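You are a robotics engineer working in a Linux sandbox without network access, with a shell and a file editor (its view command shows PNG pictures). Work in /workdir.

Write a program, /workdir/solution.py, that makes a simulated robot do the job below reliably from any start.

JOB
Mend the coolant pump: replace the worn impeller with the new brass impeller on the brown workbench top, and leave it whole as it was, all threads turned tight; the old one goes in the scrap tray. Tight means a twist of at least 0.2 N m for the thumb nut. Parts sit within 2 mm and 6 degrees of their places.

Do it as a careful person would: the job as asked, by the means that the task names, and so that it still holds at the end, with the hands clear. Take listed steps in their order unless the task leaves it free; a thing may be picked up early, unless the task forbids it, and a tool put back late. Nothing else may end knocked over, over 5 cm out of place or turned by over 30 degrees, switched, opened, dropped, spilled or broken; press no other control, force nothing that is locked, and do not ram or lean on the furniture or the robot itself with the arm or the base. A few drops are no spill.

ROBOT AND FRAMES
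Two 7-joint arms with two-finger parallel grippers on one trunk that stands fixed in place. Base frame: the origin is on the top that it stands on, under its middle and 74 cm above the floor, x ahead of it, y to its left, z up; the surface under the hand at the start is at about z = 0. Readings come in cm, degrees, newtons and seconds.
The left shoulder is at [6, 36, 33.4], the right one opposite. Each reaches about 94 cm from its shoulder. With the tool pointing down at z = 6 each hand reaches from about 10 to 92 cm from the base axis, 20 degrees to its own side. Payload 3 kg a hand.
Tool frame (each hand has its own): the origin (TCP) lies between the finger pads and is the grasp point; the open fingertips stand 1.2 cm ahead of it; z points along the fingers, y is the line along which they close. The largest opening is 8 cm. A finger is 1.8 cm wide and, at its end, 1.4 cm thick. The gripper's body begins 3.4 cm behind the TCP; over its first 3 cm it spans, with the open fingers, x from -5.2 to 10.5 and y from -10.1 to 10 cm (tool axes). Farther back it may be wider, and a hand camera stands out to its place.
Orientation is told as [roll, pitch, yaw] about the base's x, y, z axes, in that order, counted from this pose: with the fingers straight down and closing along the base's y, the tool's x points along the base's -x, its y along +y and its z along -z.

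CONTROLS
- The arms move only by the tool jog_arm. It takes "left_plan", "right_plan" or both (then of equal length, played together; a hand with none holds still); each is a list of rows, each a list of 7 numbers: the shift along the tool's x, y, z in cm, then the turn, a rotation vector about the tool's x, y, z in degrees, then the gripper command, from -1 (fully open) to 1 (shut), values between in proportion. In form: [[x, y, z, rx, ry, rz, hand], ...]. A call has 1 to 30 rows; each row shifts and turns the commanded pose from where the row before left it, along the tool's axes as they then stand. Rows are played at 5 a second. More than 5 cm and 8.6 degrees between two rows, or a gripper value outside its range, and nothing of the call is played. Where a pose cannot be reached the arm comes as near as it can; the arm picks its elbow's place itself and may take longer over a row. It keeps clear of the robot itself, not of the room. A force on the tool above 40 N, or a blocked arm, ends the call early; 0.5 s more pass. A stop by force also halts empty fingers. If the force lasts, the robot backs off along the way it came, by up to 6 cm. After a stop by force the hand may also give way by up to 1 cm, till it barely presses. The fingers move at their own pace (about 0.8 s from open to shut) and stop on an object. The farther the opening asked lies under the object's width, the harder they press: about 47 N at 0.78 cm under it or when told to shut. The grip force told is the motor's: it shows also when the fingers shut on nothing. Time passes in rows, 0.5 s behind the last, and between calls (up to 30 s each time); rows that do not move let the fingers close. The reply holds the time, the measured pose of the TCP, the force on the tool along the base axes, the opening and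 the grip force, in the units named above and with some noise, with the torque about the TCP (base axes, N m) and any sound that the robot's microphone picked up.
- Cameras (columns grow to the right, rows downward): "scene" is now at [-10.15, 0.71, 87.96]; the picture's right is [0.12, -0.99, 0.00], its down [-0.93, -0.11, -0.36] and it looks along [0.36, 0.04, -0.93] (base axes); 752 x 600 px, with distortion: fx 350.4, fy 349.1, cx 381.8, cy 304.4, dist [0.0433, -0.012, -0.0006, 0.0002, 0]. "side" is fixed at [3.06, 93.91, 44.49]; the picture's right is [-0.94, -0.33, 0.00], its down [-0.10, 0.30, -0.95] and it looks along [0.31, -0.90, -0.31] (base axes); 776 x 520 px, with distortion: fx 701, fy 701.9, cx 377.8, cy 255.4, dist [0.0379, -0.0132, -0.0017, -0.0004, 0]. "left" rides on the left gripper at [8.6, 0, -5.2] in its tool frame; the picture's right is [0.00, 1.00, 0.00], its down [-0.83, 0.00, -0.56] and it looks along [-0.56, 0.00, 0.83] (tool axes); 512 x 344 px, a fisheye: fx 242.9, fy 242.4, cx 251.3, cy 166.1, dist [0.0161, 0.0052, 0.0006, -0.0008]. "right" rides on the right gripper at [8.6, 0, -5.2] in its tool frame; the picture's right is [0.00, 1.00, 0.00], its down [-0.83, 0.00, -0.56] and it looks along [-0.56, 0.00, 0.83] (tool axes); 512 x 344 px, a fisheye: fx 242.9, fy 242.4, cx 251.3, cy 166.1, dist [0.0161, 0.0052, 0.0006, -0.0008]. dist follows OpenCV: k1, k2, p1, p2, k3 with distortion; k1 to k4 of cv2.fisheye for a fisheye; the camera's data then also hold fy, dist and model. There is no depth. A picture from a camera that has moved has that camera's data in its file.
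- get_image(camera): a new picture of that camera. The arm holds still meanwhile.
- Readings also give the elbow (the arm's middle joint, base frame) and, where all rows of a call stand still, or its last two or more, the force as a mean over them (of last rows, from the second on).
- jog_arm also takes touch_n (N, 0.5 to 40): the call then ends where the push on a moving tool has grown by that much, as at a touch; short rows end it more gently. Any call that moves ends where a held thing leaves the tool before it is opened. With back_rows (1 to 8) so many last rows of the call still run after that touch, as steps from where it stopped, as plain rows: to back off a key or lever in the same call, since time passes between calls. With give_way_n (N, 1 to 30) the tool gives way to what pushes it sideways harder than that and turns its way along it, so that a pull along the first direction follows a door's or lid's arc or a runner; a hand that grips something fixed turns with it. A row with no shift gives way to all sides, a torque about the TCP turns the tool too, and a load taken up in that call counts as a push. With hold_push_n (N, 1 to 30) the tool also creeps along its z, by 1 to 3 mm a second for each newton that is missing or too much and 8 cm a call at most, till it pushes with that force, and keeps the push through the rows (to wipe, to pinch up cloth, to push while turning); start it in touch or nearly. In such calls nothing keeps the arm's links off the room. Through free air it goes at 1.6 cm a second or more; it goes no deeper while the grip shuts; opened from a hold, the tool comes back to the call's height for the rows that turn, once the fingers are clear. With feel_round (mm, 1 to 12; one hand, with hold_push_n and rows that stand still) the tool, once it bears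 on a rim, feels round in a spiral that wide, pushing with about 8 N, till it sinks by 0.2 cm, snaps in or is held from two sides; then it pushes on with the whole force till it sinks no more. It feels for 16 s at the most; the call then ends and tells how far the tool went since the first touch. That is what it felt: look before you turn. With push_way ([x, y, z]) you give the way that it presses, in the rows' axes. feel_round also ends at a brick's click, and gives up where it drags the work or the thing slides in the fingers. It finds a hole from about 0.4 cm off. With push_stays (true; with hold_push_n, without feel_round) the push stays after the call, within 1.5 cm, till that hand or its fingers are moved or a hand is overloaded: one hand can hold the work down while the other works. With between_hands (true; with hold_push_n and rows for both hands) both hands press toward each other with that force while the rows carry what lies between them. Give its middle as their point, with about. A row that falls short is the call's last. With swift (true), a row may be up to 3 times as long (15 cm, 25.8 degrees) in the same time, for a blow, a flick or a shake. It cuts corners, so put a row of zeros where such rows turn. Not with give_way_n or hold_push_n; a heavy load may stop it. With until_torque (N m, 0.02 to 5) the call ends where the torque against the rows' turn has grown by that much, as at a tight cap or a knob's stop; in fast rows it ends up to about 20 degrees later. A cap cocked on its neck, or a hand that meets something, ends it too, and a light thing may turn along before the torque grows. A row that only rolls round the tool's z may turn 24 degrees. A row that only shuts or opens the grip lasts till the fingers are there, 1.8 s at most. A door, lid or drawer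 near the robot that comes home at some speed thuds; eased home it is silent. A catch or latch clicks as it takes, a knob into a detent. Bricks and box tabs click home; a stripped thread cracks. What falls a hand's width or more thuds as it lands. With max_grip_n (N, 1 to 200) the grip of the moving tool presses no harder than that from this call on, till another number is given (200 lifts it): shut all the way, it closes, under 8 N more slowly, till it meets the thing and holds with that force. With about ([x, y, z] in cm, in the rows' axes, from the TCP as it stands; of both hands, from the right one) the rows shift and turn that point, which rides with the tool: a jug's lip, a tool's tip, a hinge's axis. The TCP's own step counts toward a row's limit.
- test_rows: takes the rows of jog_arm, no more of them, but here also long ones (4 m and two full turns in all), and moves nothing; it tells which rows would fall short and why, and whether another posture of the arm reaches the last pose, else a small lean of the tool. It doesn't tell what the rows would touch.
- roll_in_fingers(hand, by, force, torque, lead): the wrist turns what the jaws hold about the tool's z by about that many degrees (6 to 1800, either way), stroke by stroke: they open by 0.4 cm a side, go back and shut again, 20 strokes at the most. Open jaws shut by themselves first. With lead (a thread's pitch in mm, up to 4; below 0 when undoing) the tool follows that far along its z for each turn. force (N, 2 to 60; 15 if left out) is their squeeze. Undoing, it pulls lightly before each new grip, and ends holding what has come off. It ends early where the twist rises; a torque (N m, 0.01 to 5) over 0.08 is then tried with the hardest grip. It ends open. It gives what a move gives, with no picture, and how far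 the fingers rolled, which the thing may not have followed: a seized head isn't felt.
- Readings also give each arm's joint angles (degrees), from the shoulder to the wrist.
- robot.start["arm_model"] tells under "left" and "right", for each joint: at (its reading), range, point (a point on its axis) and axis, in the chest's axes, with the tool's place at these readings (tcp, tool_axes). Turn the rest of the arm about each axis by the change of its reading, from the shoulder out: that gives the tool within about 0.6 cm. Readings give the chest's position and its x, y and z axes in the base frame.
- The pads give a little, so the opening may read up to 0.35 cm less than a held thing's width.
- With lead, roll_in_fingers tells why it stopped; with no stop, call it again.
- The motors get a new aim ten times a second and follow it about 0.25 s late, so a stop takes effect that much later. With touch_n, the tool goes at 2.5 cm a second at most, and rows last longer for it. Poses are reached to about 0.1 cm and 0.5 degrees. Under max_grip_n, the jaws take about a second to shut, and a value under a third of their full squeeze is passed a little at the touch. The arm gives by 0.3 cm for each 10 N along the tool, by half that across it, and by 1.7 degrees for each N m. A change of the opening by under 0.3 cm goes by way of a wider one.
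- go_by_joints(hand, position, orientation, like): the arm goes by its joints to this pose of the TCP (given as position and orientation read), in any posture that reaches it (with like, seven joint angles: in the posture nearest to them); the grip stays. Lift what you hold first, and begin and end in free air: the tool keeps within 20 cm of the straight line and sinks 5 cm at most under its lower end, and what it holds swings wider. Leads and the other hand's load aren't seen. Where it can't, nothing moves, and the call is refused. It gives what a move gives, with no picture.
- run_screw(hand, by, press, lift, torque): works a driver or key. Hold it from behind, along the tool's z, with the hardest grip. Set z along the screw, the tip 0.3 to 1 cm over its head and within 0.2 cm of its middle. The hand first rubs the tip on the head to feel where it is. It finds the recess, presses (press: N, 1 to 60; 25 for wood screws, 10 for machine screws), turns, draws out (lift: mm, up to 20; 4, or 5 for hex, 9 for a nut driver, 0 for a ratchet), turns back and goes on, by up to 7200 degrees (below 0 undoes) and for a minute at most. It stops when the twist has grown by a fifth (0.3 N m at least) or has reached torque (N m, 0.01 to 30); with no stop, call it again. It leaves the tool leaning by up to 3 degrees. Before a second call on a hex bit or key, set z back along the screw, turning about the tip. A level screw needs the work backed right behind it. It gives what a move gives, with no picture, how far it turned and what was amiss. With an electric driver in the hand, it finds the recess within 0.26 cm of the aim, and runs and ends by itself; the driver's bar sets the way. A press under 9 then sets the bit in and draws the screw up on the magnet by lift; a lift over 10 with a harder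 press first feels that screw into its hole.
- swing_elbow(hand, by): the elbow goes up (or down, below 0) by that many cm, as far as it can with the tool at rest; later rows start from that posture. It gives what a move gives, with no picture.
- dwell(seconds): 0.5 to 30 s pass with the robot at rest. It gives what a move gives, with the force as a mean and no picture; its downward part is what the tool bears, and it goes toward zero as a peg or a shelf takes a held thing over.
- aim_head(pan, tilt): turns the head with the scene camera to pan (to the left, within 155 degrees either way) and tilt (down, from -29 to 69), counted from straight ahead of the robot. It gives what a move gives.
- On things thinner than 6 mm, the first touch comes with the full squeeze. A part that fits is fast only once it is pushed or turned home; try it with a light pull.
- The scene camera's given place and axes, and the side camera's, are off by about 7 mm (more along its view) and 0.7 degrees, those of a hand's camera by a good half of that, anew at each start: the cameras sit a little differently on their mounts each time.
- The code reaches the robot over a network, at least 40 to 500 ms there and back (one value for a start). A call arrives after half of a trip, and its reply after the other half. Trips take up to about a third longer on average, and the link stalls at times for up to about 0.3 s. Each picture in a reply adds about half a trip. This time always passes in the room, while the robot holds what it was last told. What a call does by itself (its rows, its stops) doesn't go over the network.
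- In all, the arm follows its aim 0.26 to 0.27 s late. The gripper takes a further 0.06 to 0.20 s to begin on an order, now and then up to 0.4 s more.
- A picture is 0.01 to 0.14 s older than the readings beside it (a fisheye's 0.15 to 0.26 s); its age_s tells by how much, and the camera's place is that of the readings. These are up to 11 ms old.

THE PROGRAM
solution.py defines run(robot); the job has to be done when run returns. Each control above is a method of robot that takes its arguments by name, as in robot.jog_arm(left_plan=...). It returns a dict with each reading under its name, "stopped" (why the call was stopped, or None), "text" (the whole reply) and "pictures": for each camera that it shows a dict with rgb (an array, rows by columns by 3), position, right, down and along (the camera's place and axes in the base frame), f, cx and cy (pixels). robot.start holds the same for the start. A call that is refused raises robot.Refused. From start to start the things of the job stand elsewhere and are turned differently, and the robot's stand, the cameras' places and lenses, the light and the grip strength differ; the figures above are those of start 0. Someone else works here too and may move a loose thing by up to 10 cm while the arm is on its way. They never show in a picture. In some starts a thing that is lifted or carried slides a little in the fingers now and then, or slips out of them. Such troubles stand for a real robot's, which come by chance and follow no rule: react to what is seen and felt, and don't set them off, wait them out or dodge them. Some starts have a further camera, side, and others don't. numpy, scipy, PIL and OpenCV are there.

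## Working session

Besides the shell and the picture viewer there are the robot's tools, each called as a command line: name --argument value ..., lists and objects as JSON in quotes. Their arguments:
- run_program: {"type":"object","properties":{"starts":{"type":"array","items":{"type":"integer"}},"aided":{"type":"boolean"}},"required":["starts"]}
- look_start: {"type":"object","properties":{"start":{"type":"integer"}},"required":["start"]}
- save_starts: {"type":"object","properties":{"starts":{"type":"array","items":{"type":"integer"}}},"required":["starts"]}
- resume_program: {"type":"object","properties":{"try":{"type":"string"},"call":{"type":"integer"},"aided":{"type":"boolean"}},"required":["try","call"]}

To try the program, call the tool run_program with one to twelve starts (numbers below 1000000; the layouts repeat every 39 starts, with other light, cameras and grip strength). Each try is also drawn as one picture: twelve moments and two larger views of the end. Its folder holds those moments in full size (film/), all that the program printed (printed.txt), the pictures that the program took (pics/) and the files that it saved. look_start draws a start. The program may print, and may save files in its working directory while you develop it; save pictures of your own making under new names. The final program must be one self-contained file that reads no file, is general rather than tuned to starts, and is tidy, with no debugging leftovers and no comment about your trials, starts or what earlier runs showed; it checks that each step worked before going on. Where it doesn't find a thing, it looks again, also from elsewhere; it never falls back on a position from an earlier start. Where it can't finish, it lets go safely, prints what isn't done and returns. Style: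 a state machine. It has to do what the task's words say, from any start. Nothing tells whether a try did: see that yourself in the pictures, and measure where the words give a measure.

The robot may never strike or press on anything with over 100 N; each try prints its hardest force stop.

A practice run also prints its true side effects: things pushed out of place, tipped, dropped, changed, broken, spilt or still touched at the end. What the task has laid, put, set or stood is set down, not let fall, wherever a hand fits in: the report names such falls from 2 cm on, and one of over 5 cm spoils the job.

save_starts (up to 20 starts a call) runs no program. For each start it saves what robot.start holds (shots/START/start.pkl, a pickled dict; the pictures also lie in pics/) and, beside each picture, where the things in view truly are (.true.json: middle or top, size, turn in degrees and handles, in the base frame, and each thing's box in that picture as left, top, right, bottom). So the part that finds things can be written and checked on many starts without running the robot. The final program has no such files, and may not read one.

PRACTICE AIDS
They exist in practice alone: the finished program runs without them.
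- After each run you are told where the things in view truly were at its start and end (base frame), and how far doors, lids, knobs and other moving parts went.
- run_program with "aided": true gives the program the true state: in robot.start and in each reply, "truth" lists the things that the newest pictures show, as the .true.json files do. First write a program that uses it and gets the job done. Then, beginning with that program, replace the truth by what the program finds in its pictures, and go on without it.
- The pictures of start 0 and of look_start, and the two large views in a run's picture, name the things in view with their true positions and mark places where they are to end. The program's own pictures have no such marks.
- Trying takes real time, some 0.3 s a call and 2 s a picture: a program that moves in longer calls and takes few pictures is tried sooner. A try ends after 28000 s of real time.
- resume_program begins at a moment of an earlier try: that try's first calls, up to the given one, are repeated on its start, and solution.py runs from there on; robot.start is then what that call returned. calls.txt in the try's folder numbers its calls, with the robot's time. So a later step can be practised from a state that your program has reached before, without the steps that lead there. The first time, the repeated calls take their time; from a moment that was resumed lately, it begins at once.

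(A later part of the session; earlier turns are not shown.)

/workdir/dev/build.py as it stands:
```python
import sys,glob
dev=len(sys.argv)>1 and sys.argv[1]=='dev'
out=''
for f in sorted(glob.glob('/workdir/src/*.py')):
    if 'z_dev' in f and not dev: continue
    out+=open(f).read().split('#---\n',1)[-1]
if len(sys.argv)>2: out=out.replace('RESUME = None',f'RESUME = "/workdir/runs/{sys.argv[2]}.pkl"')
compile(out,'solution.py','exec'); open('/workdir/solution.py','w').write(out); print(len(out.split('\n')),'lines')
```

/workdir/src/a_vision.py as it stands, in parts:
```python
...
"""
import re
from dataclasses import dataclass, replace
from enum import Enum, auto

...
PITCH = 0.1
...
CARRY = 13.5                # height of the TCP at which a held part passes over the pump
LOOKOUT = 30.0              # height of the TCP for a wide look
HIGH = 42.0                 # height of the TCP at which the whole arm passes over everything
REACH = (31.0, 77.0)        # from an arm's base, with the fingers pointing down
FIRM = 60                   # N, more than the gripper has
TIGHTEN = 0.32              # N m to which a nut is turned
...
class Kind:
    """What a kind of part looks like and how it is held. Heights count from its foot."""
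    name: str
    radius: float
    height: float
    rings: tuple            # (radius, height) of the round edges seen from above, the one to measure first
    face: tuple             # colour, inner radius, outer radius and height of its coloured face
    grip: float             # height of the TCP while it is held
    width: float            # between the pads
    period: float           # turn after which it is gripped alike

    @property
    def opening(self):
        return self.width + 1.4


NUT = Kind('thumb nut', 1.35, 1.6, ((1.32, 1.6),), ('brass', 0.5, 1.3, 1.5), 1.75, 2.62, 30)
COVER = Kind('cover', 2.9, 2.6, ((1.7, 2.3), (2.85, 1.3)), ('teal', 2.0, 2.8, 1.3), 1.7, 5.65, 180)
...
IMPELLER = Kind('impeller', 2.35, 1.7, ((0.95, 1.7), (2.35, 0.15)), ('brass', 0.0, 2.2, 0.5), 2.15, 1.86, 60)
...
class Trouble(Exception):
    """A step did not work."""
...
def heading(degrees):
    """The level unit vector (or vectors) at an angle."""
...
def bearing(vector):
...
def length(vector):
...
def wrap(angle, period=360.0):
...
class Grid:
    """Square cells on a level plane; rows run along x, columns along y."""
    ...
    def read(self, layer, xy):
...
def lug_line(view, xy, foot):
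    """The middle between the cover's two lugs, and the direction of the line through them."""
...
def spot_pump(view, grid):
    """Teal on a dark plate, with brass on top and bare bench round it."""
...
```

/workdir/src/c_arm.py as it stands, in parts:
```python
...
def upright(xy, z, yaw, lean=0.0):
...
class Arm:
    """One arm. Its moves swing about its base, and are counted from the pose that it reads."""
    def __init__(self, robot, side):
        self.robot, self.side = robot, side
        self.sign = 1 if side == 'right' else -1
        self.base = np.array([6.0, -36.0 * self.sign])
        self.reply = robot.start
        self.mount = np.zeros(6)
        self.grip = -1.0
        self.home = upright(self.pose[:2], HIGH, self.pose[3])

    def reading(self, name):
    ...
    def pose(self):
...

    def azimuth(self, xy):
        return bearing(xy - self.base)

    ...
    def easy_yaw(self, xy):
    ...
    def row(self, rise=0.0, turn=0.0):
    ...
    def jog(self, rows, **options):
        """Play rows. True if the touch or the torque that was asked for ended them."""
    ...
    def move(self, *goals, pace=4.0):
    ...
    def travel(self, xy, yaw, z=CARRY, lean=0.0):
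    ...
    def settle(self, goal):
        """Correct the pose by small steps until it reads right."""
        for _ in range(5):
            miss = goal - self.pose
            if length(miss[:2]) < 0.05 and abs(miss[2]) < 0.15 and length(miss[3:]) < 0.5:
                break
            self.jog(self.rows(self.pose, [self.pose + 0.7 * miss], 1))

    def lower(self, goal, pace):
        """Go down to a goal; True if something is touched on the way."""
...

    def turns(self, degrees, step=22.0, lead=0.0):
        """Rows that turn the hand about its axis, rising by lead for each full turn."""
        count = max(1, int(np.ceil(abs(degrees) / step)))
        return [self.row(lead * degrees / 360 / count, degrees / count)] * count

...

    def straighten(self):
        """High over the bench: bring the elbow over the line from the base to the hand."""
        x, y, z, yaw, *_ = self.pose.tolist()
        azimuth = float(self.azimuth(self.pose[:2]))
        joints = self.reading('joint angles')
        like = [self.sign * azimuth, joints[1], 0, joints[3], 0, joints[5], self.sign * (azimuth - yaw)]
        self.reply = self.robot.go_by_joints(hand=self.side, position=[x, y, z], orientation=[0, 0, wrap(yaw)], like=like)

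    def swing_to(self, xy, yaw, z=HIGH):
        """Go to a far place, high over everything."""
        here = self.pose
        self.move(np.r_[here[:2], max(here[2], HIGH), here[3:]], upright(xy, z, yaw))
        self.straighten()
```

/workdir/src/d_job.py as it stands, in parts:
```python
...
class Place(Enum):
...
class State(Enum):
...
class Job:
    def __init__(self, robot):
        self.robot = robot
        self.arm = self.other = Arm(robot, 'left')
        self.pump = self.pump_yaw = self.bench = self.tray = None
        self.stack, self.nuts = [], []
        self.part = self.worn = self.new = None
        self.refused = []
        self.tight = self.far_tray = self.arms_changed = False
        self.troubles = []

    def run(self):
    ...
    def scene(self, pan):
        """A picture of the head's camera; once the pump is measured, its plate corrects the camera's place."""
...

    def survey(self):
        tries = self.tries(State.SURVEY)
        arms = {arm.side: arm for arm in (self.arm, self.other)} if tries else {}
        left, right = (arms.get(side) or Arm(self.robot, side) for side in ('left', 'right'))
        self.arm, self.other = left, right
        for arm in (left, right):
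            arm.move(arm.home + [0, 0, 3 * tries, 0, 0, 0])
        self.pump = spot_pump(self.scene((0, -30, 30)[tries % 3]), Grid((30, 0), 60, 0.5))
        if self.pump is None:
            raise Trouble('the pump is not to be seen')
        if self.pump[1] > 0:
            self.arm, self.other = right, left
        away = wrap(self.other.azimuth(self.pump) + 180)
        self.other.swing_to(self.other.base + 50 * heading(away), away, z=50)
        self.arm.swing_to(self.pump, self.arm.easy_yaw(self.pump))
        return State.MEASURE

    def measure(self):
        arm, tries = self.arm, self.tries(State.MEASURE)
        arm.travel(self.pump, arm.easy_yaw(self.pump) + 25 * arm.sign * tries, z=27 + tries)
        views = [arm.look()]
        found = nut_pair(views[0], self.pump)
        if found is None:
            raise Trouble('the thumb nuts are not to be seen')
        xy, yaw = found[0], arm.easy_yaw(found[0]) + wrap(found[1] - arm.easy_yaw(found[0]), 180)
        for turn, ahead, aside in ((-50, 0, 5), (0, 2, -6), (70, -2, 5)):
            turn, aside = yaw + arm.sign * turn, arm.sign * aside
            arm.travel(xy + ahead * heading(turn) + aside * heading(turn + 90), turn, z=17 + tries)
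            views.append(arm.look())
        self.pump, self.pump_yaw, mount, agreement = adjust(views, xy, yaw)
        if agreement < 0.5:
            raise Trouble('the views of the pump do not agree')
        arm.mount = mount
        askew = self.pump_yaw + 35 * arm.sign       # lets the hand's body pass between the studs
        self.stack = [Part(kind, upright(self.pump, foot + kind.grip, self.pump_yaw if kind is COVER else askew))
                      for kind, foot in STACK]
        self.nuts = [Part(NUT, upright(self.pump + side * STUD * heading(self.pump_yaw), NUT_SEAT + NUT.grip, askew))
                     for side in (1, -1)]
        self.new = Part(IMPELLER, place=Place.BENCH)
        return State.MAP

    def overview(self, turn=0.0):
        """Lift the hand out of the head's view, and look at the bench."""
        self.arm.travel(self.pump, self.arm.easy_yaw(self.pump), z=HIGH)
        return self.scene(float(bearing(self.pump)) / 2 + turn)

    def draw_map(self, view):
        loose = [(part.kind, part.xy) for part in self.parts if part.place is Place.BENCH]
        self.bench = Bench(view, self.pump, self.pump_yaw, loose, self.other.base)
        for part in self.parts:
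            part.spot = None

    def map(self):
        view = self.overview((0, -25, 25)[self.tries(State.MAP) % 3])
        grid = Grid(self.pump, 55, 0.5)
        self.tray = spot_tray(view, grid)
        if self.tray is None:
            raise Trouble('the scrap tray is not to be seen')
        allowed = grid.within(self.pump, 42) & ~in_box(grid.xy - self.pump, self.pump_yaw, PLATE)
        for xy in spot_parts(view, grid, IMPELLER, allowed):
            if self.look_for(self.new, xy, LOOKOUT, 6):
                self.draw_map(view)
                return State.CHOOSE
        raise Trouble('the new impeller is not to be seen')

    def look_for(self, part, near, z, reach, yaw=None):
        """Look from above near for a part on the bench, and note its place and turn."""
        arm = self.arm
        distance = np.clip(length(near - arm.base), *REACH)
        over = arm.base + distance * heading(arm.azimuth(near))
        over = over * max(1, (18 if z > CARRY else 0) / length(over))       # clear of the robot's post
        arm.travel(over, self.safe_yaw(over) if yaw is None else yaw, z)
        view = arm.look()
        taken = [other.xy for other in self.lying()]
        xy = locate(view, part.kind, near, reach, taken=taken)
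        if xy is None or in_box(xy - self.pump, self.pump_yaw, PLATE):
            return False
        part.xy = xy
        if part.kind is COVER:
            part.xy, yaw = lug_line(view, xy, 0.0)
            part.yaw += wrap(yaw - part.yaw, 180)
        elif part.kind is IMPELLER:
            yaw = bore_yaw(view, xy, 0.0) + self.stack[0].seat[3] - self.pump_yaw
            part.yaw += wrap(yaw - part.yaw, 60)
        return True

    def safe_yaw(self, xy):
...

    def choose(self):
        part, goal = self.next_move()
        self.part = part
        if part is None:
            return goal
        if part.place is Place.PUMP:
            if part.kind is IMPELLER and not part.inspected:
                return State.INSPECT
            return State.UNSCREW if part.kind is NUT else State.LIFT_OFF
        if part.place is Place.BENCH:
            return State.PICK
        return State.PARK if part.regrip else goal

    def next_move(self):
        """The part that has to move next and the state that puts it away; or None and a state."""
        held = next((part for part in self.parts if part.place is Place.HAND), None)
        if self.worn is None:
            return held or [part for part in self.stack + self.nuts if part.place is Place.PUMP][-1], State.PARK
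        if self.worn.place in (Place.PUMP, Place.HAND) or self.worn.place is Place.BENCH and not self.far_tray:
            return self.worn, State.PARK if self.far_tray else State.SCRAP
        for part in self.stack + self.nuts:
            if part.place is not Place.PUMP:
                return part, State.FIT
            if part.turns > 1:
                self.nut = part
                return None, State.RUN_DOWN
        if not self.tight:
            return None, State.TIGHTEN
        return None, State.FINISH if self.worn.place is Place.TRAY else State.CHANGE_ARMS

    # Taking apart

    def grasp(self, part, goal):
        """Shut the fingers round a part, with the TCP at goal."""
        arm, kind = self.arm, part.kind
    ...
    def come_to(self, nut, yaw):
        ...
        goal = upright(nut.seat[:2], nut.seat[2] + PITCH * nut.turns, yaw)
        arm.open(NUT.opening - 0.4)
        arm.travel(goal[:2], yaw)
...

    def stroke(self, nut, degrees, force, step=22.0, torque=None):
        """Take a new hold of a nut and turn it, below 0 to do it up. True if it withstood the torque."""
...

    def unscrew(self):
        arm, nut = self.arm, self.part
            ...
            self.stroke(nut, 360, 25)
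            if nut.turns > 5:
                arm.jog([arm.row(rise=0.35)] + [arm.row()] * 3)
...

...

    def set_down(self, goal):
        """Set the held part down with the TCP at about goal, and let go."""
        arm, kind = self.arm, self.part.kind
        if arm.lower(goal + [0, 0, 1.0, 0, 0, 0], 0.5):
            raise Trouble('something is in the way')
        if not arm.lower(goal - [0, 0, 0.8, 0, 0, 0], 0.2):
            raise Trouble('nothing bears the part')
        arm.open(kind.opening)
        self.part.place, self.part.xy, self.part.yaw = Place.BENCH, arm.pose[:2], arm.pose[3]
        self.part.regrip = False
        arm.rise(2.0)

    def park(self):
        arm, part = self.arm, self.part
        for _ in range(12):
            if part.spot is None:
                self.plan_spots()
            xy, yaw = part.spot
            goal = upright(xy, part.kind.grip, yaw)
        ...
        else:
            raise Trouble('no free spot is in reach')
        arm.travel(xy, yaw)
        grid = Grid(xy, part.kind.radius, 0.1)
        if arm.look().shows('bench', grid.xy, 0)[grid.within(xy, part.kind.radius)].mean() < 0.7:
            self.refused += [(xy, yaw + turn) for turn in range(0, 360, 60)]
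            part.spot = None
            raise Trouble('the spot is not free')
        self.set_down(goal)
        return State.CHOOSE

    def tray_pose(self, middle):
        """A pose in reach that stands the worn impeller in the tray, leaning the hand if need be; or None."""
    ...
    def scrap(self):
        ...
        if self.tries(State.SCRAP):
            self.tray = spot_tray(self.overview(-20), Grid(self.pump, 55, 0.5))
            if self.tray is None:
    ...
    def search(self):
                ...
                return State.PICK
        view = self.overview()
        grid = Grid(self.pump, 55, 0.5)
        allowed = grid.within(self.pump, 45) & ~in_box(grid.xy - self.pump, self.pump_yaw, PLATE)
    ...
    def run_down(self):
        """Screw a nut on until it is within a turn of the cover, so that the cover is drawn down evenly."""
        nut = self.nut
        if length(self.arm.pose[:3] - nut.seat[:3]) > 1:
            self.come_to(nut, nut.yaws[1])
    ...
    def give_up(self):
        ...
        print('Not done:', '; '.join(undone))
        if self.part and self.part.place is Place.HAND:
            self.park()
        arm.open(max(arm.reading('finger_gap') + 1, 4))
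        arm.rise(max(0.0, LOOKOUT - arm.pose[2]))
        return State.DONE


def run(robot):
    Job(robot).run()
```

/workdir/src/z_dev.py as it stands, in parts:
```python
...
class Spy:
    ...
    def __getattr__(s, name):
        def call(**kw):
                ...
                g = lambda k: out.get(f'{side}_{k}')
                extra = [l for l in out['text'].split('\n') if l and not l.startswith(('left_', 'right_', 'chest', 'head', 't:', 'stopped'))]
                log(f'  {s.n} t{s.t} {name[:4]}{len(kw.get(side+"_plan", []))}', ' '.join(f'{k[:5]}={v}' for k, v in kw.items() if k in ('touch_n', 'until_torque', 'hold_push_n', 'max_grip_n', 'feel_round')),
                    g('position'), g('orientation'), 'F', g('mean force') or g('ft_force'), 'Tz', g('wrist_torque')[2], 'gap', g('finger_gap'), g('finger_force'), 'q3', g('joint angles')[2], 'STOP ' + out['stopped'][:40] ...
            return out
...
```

View /workdir/my/a.png

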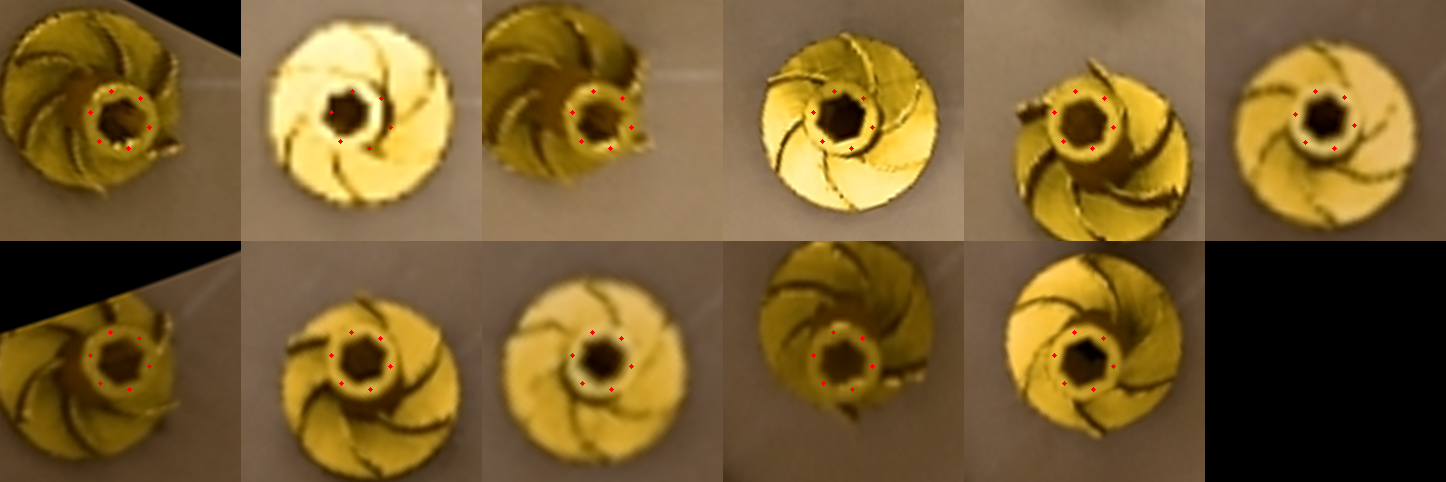

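View /workdir/my/b.png

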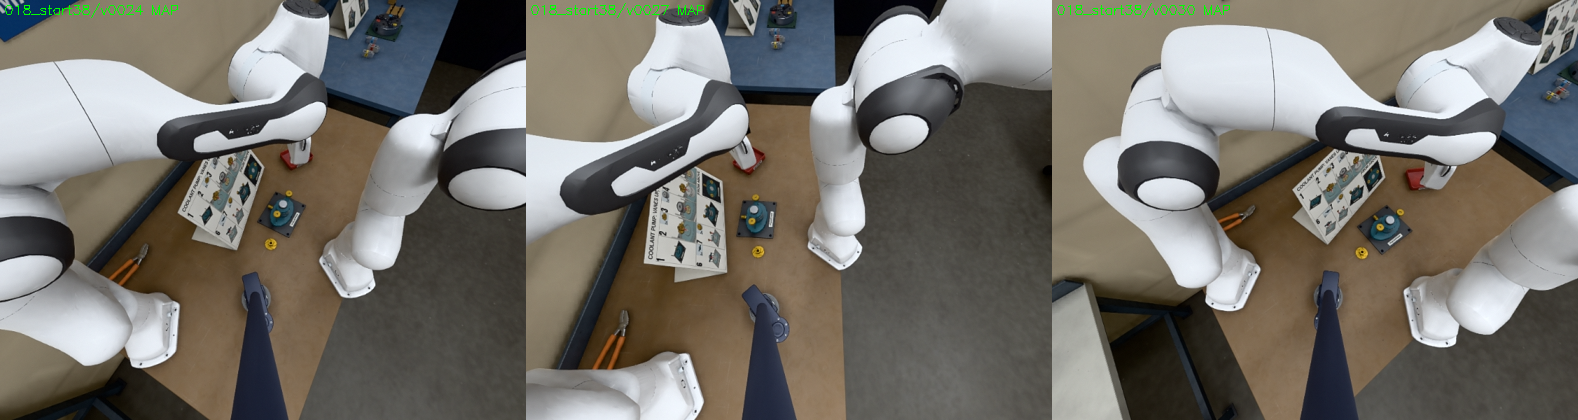

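```bash
cd /workdir; python - <<'E'
import re
def sub(f,a,b,n=1):
    s=open(f).read(); assert s.count(a)>=1,(f,a); s=s.replace(a,b) if n==0 else s.replace(a,b,n); open(f,'w').write(s)
def between(f,a,b,new):
    s=open(f).read(); i=s.index(a); j=s.index(b,i); open(f,'w').write(s[:i]+new+s[j:])
J='src/d_job.py'; A='src/c_arm.py'
sub(J,"self.arm = self.other = Arm(robot, 'left')","self.arm, self.other = Arm(robot, 'left'), Arm(robot, 'right')")
between(J,"    def survey(self):","    def measure(self):",'''    def survey(self):
        tries = self.tries(State.SURVEY)
        for arm in (self.arm, self.other):
            arm.move(arm.home + [0, 0, 3 * tries, 0, 0, 0])
        self.pump = spot_pump(self.scene((0, -30, 30)[tries % 3]), Grid((30, 0), 60, 0.5))
        if self.pump is None:
            raise Trouble('the pump is not to be seen')
        self.other, self.arm = sorted((self.arm, self.other), key=lambda arm: length(self.pump - arm.base))
        away = wrap(self.other.azimuth(self.pump) + 180)
        self.other.swing_to(self.other.base + 50 * heading(away), away, z=50)
        return State.MEASURE

''')
sub(J,"""        arm, tries = self.arm, self.tries(State.MEASURE)
""","""        arm, tries = self.arm, self.tries(State.MEASURE)
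        arm.swing_to(self.pump, arm.easy_yaw(self.pump))
""")
between(J,"    def overview(self","    def draw_map",'''    def overview(self, tries=0):
        """Take the hand out of the head's view, and look at the bench; each try looks from elsewhere."""
        arm = self.arm
        pan, way = ((0, 1.0), (-20, 0.5), (20, 0.0))[tries % 3]
        xy = self.pump + way * (arm.home[:2] - self.pump)
        arm.swing_to(xy, arm.easy_yaw(xy))
        view = self.scene(float(bearing(self.pump)) / 2 + pan)
        arm.swing_to(self.pump, arm.easy_yaw(self.pump))
        return view

''')
sub(J,"view = self.overview((0, -25, 25)[self.tries(State.MAP) % 3])","view = self.overview(self.tries(State.MAP))")
sub(J,"self.overview(-20)","self.overview(self.tries(State.SCRAP) - 1)")
sub(J,"view = self.overview()\n","view = self.overview(self.tries(State.SEARCH))\n")
sub(J,"""        part.xy = xy
        if part.kind is COVER:
            part.xy, yaw = lug_line(view, xy, 0.0)
            part.yaw += wrap(yaw - part.yaw, 180)
""","""        if part.kind is COVER:
            xy, yaw = lug_line(view, xy, 0.0)
            part.yaw += wrap(yaw - part.yaw, 180)
""")
sub(J,"""            part.yaw += wrap(yaw - part.yaw, 60)
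""","""            part.yaw += wrap(yaw - part.yaw, 60)
        part.xy = xy - arm.squint @ arm.level_axes
""")
between(J,"    def choose(self):","    # Taking apart",'''    def choose(self):
        if self.worn is None:
            at_hand = [part for place in (Place.PUMP, Place.HAND) for part in self.stack + self.nuts if part.place is place]
            return self.bring(at_hand[-1], State.PARK)
        if self.worn.place in (Place.PUMP, Place.HAND) or self.worn.place is Place.BENCH and not self.far_tray:
            return self.bring(self.worn, State.PARK if self.far_tray else State.SCRAP)
        for self.part in self.stack + self.nuts:
            if self.part.place is not Place.PUMP:
                return self.bring(self.part, State.FIT)
            if self.part.turns > 1:
                return State.RUN_DOWN
        self.part = None
        if not self.tight:
            return State.TIGHTEN
        return State.FINISH if self.worn.place is Place.TRAY else State.CHANGE_ARMS

    def bring(self, part, goal):
        """The next state on a part's way to the state that puts it away."""
        self.part = part
        if part.place is Place.BENCH:
            return State.PICK
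        if part.place is Place.HAND:
            return State.PARK if part.regrip else goal
        if part.kind is IMPELLER and not part.inspected:
            return State.INSPECT
        return State.UNSCREW if part.kind is NUT else State.LIFT_OFF

''')
between(J,"    def stroke(self","    def unscrew",'''    def stroke(self, nut, degrees, force, step=23.0, torque=None):
        """Take a new hold of a nut and turn it, below 0 to do it up. Whether it withstood the torque, and the turn."""
        arm = self.arm
        back = nut.yaws[degrees < 0] - arm.pose[3]
        rise = nut.seat[2] + PITCH * nut.turns - arm.pose[2]
        arm.grip = arm.grip_for(NUT_PLAY)
        arm.close(NUT.width, force, before=[arm.row()] + arm.turns(back, rise=rise))
        start = arm.pose[3]
        degrees = np.clip(degrees, nut.yaws[0] - start, nut.yaws[1] - start)
        stopped = arm.jog(arm.turns(degrees, step, PITCH * degrees / 360), **({'until_torque': torque} if torque else {}))
        nut.turns = max(0.0, nut.turns + (arm.pose[3] - start) / 360)
        return stopped, abs(arm.pose[3] - start)

''')
sub(J,"NUT.opening - 0.4","NUT_PLAY",0)
sub('src/a_vision.py',"FIRM = 60 ","NUT_PLAY = 3.6              # opening at which the fingers turn freely round a nut\nFIRM = 60 ")
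sub(J,"if nut.turns > 5:","if nut.turns > 5.8:")
between(J,"    def set_down(self","    def park(self",'''    def set_down(self, goal):
        """Set the held part down with the TCP at about goal, and let go."""
        arm, part = self.arm, self.part
        if arm.lower(goal + [0, 0, 1.0, 0, 0, 0], 0.5):
            raise Trouble('something is in the way')
        if not arm.lower(goal - [0, 0, 0.8, 0, 0, 0], 0.2):
            raise Trouble(f'nothing bears the {part.kind.name}')
        part.xy, part.yaw = arm.pose[:2], arm.pose[3]
        arm.open(part.kind.opening)
        part.place, part.regrip = Place.BENCH, False
        arm.rise(2.0)

''')
between(J,"        arm.travel(xy, yaw)\n        grid = Grid(xy, part.kind.radius","    def tray_pose",'''        arm.travel(xy, yaw)
        self.set_down(goal)
        put = part.xy
        if self.look_for(part, put, CARRY, 1.5, part.yaw) and length(part.xy - put) < 0.5:
            arm.squint += 0.5 * arm.level_axes @ (part.xy - put)
        return State.CHOOSE

''')
sub(J,"""        arm, part = self.arm, self.part
        for _ in range(12):
""","""        arm, part = self.arm, self.part
        if self.troubles[-1:] == [(State.PARK, part)]:
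            self.draw_map(self.overview())
        for _ in range(12):
""")
sub(J,"        nut = self.nut\n","        nut = self.part\n")
between(J,"        if self.part and self.part.place is Place.HAND:\n            self.park()","def run(robot)",'''        if self.part and self.part.place is Place.HAND:
            with suppress(Trouble, self.robot.Refused):
                self.park()
            if self.part.place is Place.HAND:
                arm.lower(np.r_[arm.pose[:2], 1.0, arm.pose[3:]], 0.5)
        arm.open(arm.reading('finger_gap') + 1)
        arm.rise(max(0.0, LOOKOUT - arm.pose[2]))
        return State.DONE


''')
sub('src/a_vision.py',"import re\n","import re\nfrom contextlib import suppress\n")
# arm
sub(A,"        self.grip = -1.0\n","        self.squint = np.zeros(2)       # how far ahead and aside of its true place the camera sees a part under the hand\n        self.grip = -1.0\n")
sub(A,"    def azimuth(self","""    @property
    def level_axes(self):
        return heading(self.pose[3] + np.array([0, 90]))

    def azimuth(self""")
between(A,"    def turns(self","    def straighten",'''    def turns(self, degrees, step=23.0, rise=0.0):
        """Rows that turn the hand about its axis."""
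        count = max(1, int(np.ceil(abs(degrees) / step)))
        return [self.row(rise / count, degrees / count)] * count

    @staticmethod
    def grip_for(width):
        return float(np.clip(1 - width / 4, -1, 1))

    def open(self, width):
        if self.grip != self.grip_for(width):
            self.grip = self.grip_for(width)
            self.jog([self.row()])

    def close(self, width, force=FIRM, before=()):
        """After some rows, shut the fingers on something that wide."""
        self.grip = 1.0
        self.jog([*before, self.row()], max_grip_n=force)
        gap = self.reading('finger_gap')
        if abs(gap - width) > 0.3:
            self.open(max(gap, width) + 1.4)
            raise Trouble(f'the fingers shut to {gap} cm instead of {width} cm')

''')
sub(A,"""        for _ in range(5):
            miss = goal - self.pose
            if length(miss[:2]) < 0.05 and abs(miss[2]) < 0.15 and length(miss[3:]) < 0.5:""","""        for _ in range(3):
            miss = goal - self.pose
            if length(miss[:2]) < 0.08 and abs(miss[2]) < 0.15 and length(miss[3:]) < 0.7:""")
between(A,"    def straighten(self","    def swing_to","")
sub(A,"""        self.move(np.r_[here[:2], max(here[2], HIGH), here[3:]], upright(xy, z, yaw))
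        self.straighten()""","""        self.move(np.r_[here[:2], max(here[2], HIGH), here[3:]], upright(xy, z, yaw))""")
Z='src/z_dev.py'
sub(Z,"('left_', 'right_', 'chest'","('left_', 'right_', 'left joints', 'right joints', 'chest'")
sub(Z,"'q3', g('joint angles')[2],","'el', [round(v) for v in g('elbow')],")
E
grep -n "q3\|joints allow" runs/018_start5/log.txt | sed -n 1,8p | cut -c1-260; cat runs/018_start5/calls.txt | sed -n 1,12p | cut -c1-200
```

```text
2:  1 t1.9 jog_6  [50.97, -9.69, 41.99] [0.0, 0.0, 0.0] F [0.6, 0.5, -0.6] Tz 0.0 gap 7.96 0.1 q3 32.0  left joints allow a turn about the tool's z of: [280.0, -70.0]
3:  2 t2.9 jog_1  [40.88, -52.66, 41.82] [0.0, 0.0, 0.0] F [-0.8, -0.8, 0.2] Tz 0.01 gap 8.0 0.1 q3 -0.9  right joints allow a turn about the tool's z of: [200.0, -240.0]
5:  5 t11.6 jog_29  [-30.27, -70.36, 50.37] [0.1, 0.0, -136.6] F [0.0, 0.8, -0.1] Tz -0.01 gap 8.0 0.1 q3 -49.8  right joints allow a turn about the tool's z of: [110.0, -260.0]
6:  6 t13.9 go_b0  [-30.25, -70.36, 50.35] [0.2, -0.1, -136.7] F [0.6, 0.6, -0.1] Tz 0.01 gap 8.0 0.1 q3 -6.6  
7:  7 t18.1 jog_17  [26.42, -16.39, 41.94] [-0.1, -0.2, -98.6] F [0.6, 0.8, 0.3] Tz 0.02 gap 7.96 0.0 q3 46.8  left joints allow a turn about the tool's z of: [170.0, -140.0]
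8:  8 t20.3 go_b0  [26.41, -16.38, 41.98] [0.0, -0.1, -98.6] F [-0.7, 0.1, 1.4] Tz 0.02 gap 7.96 0.0 q3 46.8  
10:  9 t22.5 jog_7  [26.58, -16.6, 26.97] [0.0, 0.0, -98.6] F [-0.2, 0.4, 0.1] Tz 0.0 gap 7.96 0.1 q3 45.8  left joints allow a turn about the tool's z of: [210.0, -140.0]
11:  10 t23.4 jog_1  [26.59, -16.59, 26.98] [0.0, 0.0, -98.6] F [-0.15, 0.0, 0.06] Tz -0.01 gap 7.96 0.0 q3 45.8  left joints allow a turn about the tool's z of: [210.0, -140.0]
1 1.9 s jog_arm
2 2.9 s jog_arm
3 4.6 s aim_head
4 4.8 s get_image
5 11.6 s jog_arm
6 13.9 s go_by_joints
7 18.1 s jog_arm
8 20.3 s go_by_joints
9 22.5 s jog_arm
10 23.4 s jog_arm
11 23.7 s get_image
12 26.9 s jog_arm
```

```bash
cd /workdir; python dev/build.py dev; nproc
```

```text
1260 lines
2
```

run_program --starts '[5,38,0]' --aided true

```text
start 5: the program ran to its end; ended at 592 s after 278 calls; force stops 0; side effects: none; picture: runs/019_start5/film.png
truly, at the start (base frame, cm): brass impeller middle [26.5, -0.6, 0.9], turned -44.0 degrees; stage chamber middle [27.5, -15.0, 3.5], turned -90.0 degrees; stage chamber middle [27.5, -15.0, 5.6], turned -90.0 degrees; suction cover middle [27.5, -15.0, 7.9], turned -90.0 degrees; thumb nut middle [27.5, -9.8, 8.7], turned -90.0 degrees; thumb nut middle [27.5, -20.2, 8.7], turned -90.0 degrees; scrap top [31.7, -35.8, 0.4], turned -122.0 degrees; pump leaflet middle [59.1, -17.3, 13.3], turned -96.0 degrees; electric motor middle [64.5, -49.8, 5.6], turned -110.0 degrees; scrap tray middle [31.7, -35.8, 1.5], turned -122.0 degrees
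truly, at the end (base frame, cm): brass impeller middle [27.5, -15.0, 3.1], turned -150.0 degrees; stage chamber middle [15.0, -13.9, 1.3], turned -100.0 degrees; brass impeller middle [15.0, -14.0, 0.9], turned -100.0 degrees; stage chamber middle [34.0, 2.9, 1.3], turned -85.0 degrees; suction cover middle [40.9, -5.9, 1.3], turned -30.0 degrees; thumb nut middle [13.9, -8.0, 0.8], turned 125.0 degrees; thumb nut middle [41.9, 1.9, 0.8], turned -27.0 degrees; worn impeller middle [31.2, -34.2, 1.3], turned -66.0 degrees; scrap top [31.8, -35.9, 0.4], turned -122.0 degrees; scrap tray middle [31.8, -35.9, 1.5], turned -122.0 degrees
pick: the fingers shut to 5.78 cm instead of 1.86 cm
pick: the fingers shut to 5.74 cm instead of 1.86 cm
pick: the fingers shut to 5.77 cm instead of 1.86 cm
pick: the fingers shut to 5.8 cm instead of 1.86 cm
pick: the fingers shut to 5.77 cm instead of 1.86 cm
Not done: the impeller is not on the pump; the chamber is not on the pump; the cover is not on the pump; the thumb nut is not on the pump; the thumb nut is not on the pump; the thumb nuts are not done up

start 38: the program ran to its end; ended at 534 s after 269 calls; force stops 0; side effects: none; picture: runs/019_start38/film.png
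truly, at the start (base frame, cm): brass impeller middle [18.4, -10.9, 0.9], turned -101.0 degrees; stage chamber middle [30.0, -19.5, 3.5], turned -45.0 degrees; stage chamber middle [30.0, -19.5, 5.6], turned -45.0 degrees; suction cover middle [30.0, -19.5, 7.9], turned -45.0 degrees; thumb nut middle [26.4, -15.8, 8.7], turned -45.0 degrees; thumb nut middle [33.7, -23.1, 8.7], turned -45.0 degrees; scrap top [56.4, -35.2, 0.4], turned -76.0 degrees; pump leaflet middle [42.6, 0.0, 13.3], turned -31.0 degrees; electric motor middle [80.8, -17.9, 5.6], turned -65.0 degrees; scrap tray middle [56.4, -35.2, 1.5], turned -76.0 degrees
truly, at the end (base frame, cm): brass impeller middle [30.0, -19.5, 3.1], turned -168.0 degrees; stage chamber middle [13.9, -7.0, 1.3], turned -150.0 degrees; brass impeller middle [14.0, -7.0, 0.9], turned -149.0 degrees; stage chamber middle [19.0, -3.9, 1.3], turned 65.0 degrees; suction cover middle [14.1, -17.9, 1.3], turned -74.0 degrees; thumb nut middle [36.0, -34.0, 0.8], turned -49.0 degrees; thumb nut middle [37.9, -31.1, 0.8], turned -49.0 degrees; worn impeller middle [44.0, -26.0, 0.9], turned -10.0 degrees; scrap top [56.4, -35.2, 0.4], turned -76.0 degrees; pump leaflet middle [42.6, 0.0, 13.3], turned -31.0 degrees
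pick: the fingers shut to 5.75 cm instead of 1.86 cm
pick: the fingers shut to 5.78 cm instead of 1.86 cm
pick: the fingers shut to 5.77 cm instead of 1.86 cm
pick: the fingers shut to 5.74 cm instead of 1.86 cm
pick: the fingers do not get round the impeller
Not done: the impeller is not on the pump; the chamber is not on the pump; the cover is not on the pump; the thumb nut is not on the pump; the thumb nut is not on the pump; the worn impeller is not in the scrap tray; the thumb nuts are not done up

start 0: the program ran to its end; ended at 28 s after 15 calls; force stops 0; side effects: none; picture: runs/019_start0/film.png
truly, at the start (base frame, cm): brass impeller middle [30.7, 31.3, 0.9], turned -89.0 degrees; stage chamber middle [22.5, 20.0, 3.5], turned -90.0 degrees; stage chamber middle [22.5, 20.0, 5.6], turned -90.0 degrees; suction cover middle [22.5, 20.0, 7.9], turned -90.0 degrees; thumb nut middle [22.5, 25.2, 8.7], turned -90.0 degrees; thumb nut middle [22.5, 14.8, 8.7], turned -90.0 degrees; scrap top [20.1, -9.9, 0.4], turned -73.0 degrees; pump leaflet middle [55.4, 18.5, 13.3], turned -87.0 degrees; electric motor middle [59.5, -14.8, 5.6], turned -110.0 degrees; water pump pliers middle [62.9, 69.9, 0.8], turned -98.0 degrees
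truly, at the end (base frame, cm): brass impeller middle [30.7, 31.3, 0.9], turned -89.0 degrees; stage chamber middle [22.5, 20.0, 3.5], turned -90.0 degrees; stage chamber middle [22.5, 20.0, 5.6], turned -90.0 degrees; suction cover middle [22.5, 20.0, 7.9], turned -90.0 degrees; thumb nut middle [22.5, 25.2, 8.7], turned -90.0 degrees; thumb nut middle [22.5, 14.8, 8.7], turned -90.0 degrees; scrap top [20.1, -9.9, 0.4], turned -73.0 degrees; pump leaflet middle [55.4, 18.5, 13.3], turned -87.0 degrees; scrap tray middle [20.1, -9.9, 1.5], turned -73.0 degrees
measure: the right hand does not get to [19. 24. 17. 40.]
measure: the right hand does not get to [ 24.  18.  42. 102.]
measure: the right hand does not get to [ 24.  18.  42. 102.]
measure: the right hand does not get to [ 24.  18.  42. 102.]
measure: the right hand does not get to [ 24.  18.  42. 102.]
Not done: the worn impeller is not in the scrap tray; the thumb nuts are not done up
```

```bash
cd /workdir; grep -E "^==|SEEN|PRINT|ADJ" runs/019_start5/log.txt | cut -c1-150; cut -c1-200 runs/019_start0/log.txt | head -24
```

```text
== SURVEY None call 0 t 0 cpu 1
== MEASURE None call 5 t 11.6 cpu 1
ADJUST 4 [ 27.45 -14.94] -89.97 [-0.06  0.41 -0.78] [-0.12  0.14  0.15] 0.8 [27.5, -15.0, 7.9]
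== MAP None call 18 t 31.8 cpu 1
SEEN 25 impeller 30.0 True err [-0.01  0.52] yaw -21.8 true [26.5, -0.6, 0.9] 0
== UNSCREW thumb nut call 25 t 46.1 cpu 1
== PARK thumb nut call 50 t 127.0 cpu 1
SEEN 60 thumb nut 13.5 True err [0.07 0.13] yaw 9.9 true [13.9, -8.0, 0.8] 0
== UNSCREW thumb nut call 60 t 150.4 cpu 1
== PARK thumb nut call 86 t 231.8 cpu 2
SEEN 95 thumb nut 13.5 True err [-0.17  0.18] yaw 12.0 true [41.9, 1.9, 0.8] 0
== LIFT_OFF cover call 95 t 248.8 cpu 2
== PARK cover call 102 t 262.6 cpu 2
SEEN 111 cover 13.5 True err [0.13 0.01] yaw 0.1 true [40.9, -5.9, 1.3] 0
== LIFT_OFF chamber call 111 t 279.2 cpu 2
== PARK chamber call 117 t 293.6 cpu 2
SEEN 126 chamber 13.5 True err [-0.02  0.06] yaw -4.9 true [34.0, 2.9, 1.3] 0
== INSPECT impeller call 126 t 310.8 cpu 2
== LIFT_OFF impeller call 129 t 314.9 cpu 2
== PARK impeller call 135 t 325.9 cpu 2
SEEN 144 impeller 13.5 True err [-0.13 -0.06] yaw -1.0 true [15.0, -14.0, 0.9] 0
== LIFT_OFF chamber call 144 t 342.0 cpu 2
== PARK chamber call 151 t 357.2 cpu 2
SEEN 160 chamber 13.5 True err [-0.09 -0.  ] yaw -3.8 true [40.9, -20.1, 1.3] 0
== INSPECT impeller call 160 t 377.4 cpu 2
== LIFT_OFF worn impeller call 163 t 383.6 cpu 2
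== SCRAP worn impeller call 170 t 397.4 cpu 2
== PICK impeller call 183 t 419.2 cpu 2
SEEN 187 impeller 13.5 True err [ 0.09 -0.11] yaw -0.2 true [26.5, -0.6, 0.9] 0
== FIT impeller call 193 t 436.1 cpu 2
== PICK chamber call 202 t 460.5 cpu 2
SEEN 207 chamber 13.5 True err [ 0.03 -0.04] yaw -3.8 true [40.9, -20.1, 1.3] 0
== FIT chamber call 212 t 480.3 cpu 2
== PICK impeller call 218 t 497.9 cpu 2
SEEN 223 impeller 13.5 True err [-0.14 -0.02] yaw 0.1 true [15.0, -14.0, 0.9] 0
PRINT pick: the fingers shut to 5.78 cm instead of 1.86 cm
== PICK impeller call 228 t 513.5 cpu 2
SEEN 233 impeller 13.5 True err [-0.12 -0.01] yaw 0.6 true [15.0, -14.0, 0.9] 0
PRINT pick: the fingers shut to 5.74 cm instead of 1.86 cm
== PICK impeller call 241 t 531.3 cpu 3
SEEN 246 impeller 13.5 True err [-0.14 -0.02] yaw 0.7 true [15.0, -14.0, 0.9] 0
PRINT pick: the fingers shut to 5.77 cm instead of 1.86 cm
== PICK impeller call 251 t 546.4 cpu 3
SEEN 256 impeller 13.5 True err [-0.1  -0.01] yaw -0.3 true [15.0, -14.0, 0.9] 0
PRINT pick: the fingers shut to 5.8 cm instead of 1.86 cm
== PICK impeller call 262 t 562.0 cpu 3
SEEN 267 impeller 13.5 True err [-0.11 -0.02] yaw 0.8 true [15.0, -14.0, 0.9] 0
PRINT pick: the fingers shut to 5.77 cm instead of 1.86 cm
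== GIVE_UP impeller call 275 t 580.2 cpu 3
PRINT Not done: the impeller is not on the pump; the chamber is not on the pump; the cover is not on the pump; the thumb nut is not on the pump; the t
== SURVEY None call 0 t 0 cpu 0
  1 t2.1 jog_7  [46.89, 48.16, 41.97] [0.0, 0.0, 0.0] F [0.5, 0.1, -0.9] Tz 0.02 gap 7.99 0.0 el [1, 34, 65]  
  2 t4.3 jog_7  [55.03, 5.93, 42.03] [0.0, 0.0, 0.0] F [0.0, -0.9, -0.1] Tz 0.0 gap 8.0 0.0 el [19, -26, 62]  
  4 image scene
  5 t12.9 jog_30  [-28.93, 72.08, 49.83] [-0.1, -0.1, 134.2] F [-0.8, 0.2, -1.2] Tz 0.0 gap 7.99 0.1 el [-1, 33, 65]  
== MEASURE None call 5 t 12.9 cpu 1
  6 t17.1 jog_17  [23.49, 18.04, 42.15] [-0.3, 0.1, 102.1] F [0.3, 0.1, 0.3] Tz 0.02 gap 8.0 0.0 el [9, -28, 65]  
  7 t19.3 jog_7  [23.4, 17.95, 26.88] [0.3, 0.0, 102.0] F [0.3, -0.1, -0.2] Tz 0.0 gap 8.0 0.1 el [11, -25, 64]  
  8 t20.3 jog_1  [23.4, 17.94, 26.89] [0.3, 0.0, 102.0] F [0.26, 0.05, 0.0] Tz -0.01 gap 8.0 0.0 el [11, -25, 64]  
  9 image right
  10 t23.0 jog_11  [20.96, 21.91, 20.81] [0.2, 0.1, 63.8] F [-0.3, -0.8, 0.5] Tz -0.02 gap 8.0 0.1 el [13, -20, 61]  right hand out of reach, approached as far as the arm can: row 7 (row 7: the arm wo
PRINT measure: the right hand does not get to [19. 24. 17. 40.]
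== MEASURE None call 10 t 23.0 cpu 1
  11 t24.1 jog_17  [20.97, 21.89, 20.83] [0.2, 0.1, 63.9] F [-0.3, -0.1, -1.1] Tz 0.0 gap 8.0 0.1 el [13, -20, 61]  right hand out of reach, approached as far as the arm can: row 1 (row 1: the arm wou
PRINT measure: the right hand does not get to [ 24.  18.  42. 102.]
== MEASURE None call 11 t 24.1 cpu 1
  12 t25.0 jog_17  [20.97, 21.89, 20.82] [0.2, 0.1, 63.9] F [-0.4, 1.0, 0.5] Tz 0.01 gap 8.0 0.0 el [13, -20, 61]  right hand out of reach, approached as far as the arm can: row 1 (row 1: the arm woul
PRINT measure: the right hand does not get to [ 24.  18.  42. 102.]
== MEASURE None call 12 t 25.0 cpu 1
  13 t26.0 jog_17  [20.97, 21.89, 20.82] [0.2, 0.1, 63.9] F [-0.3, 0.9, -0.4] Tz -0.01 gap 8.0 0.0 el [13, -20, 61]  right hand out of reach, approached as far as the arm can: row 1 (row 1: the arm wo
PRINT measure: the right hand does not get to [ 24.  18.  42. 102.]
== MEASURE None call 13 t 26.0 cpu 1
  14 t27.0 jog_17  [20.97, 21.89, 20.82] [0.2, 0.1, 63.9] F [0.4, 0.6, 0.6] Tz 0.0 gap 8.0 0.0 el [13, -20, 61]  right hand out of reach, approached as far as the arm can: row 1 (row 1: the arm would 
PRINT measure: the right hand does not get to [ 24.  18.  42. 102.]
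```

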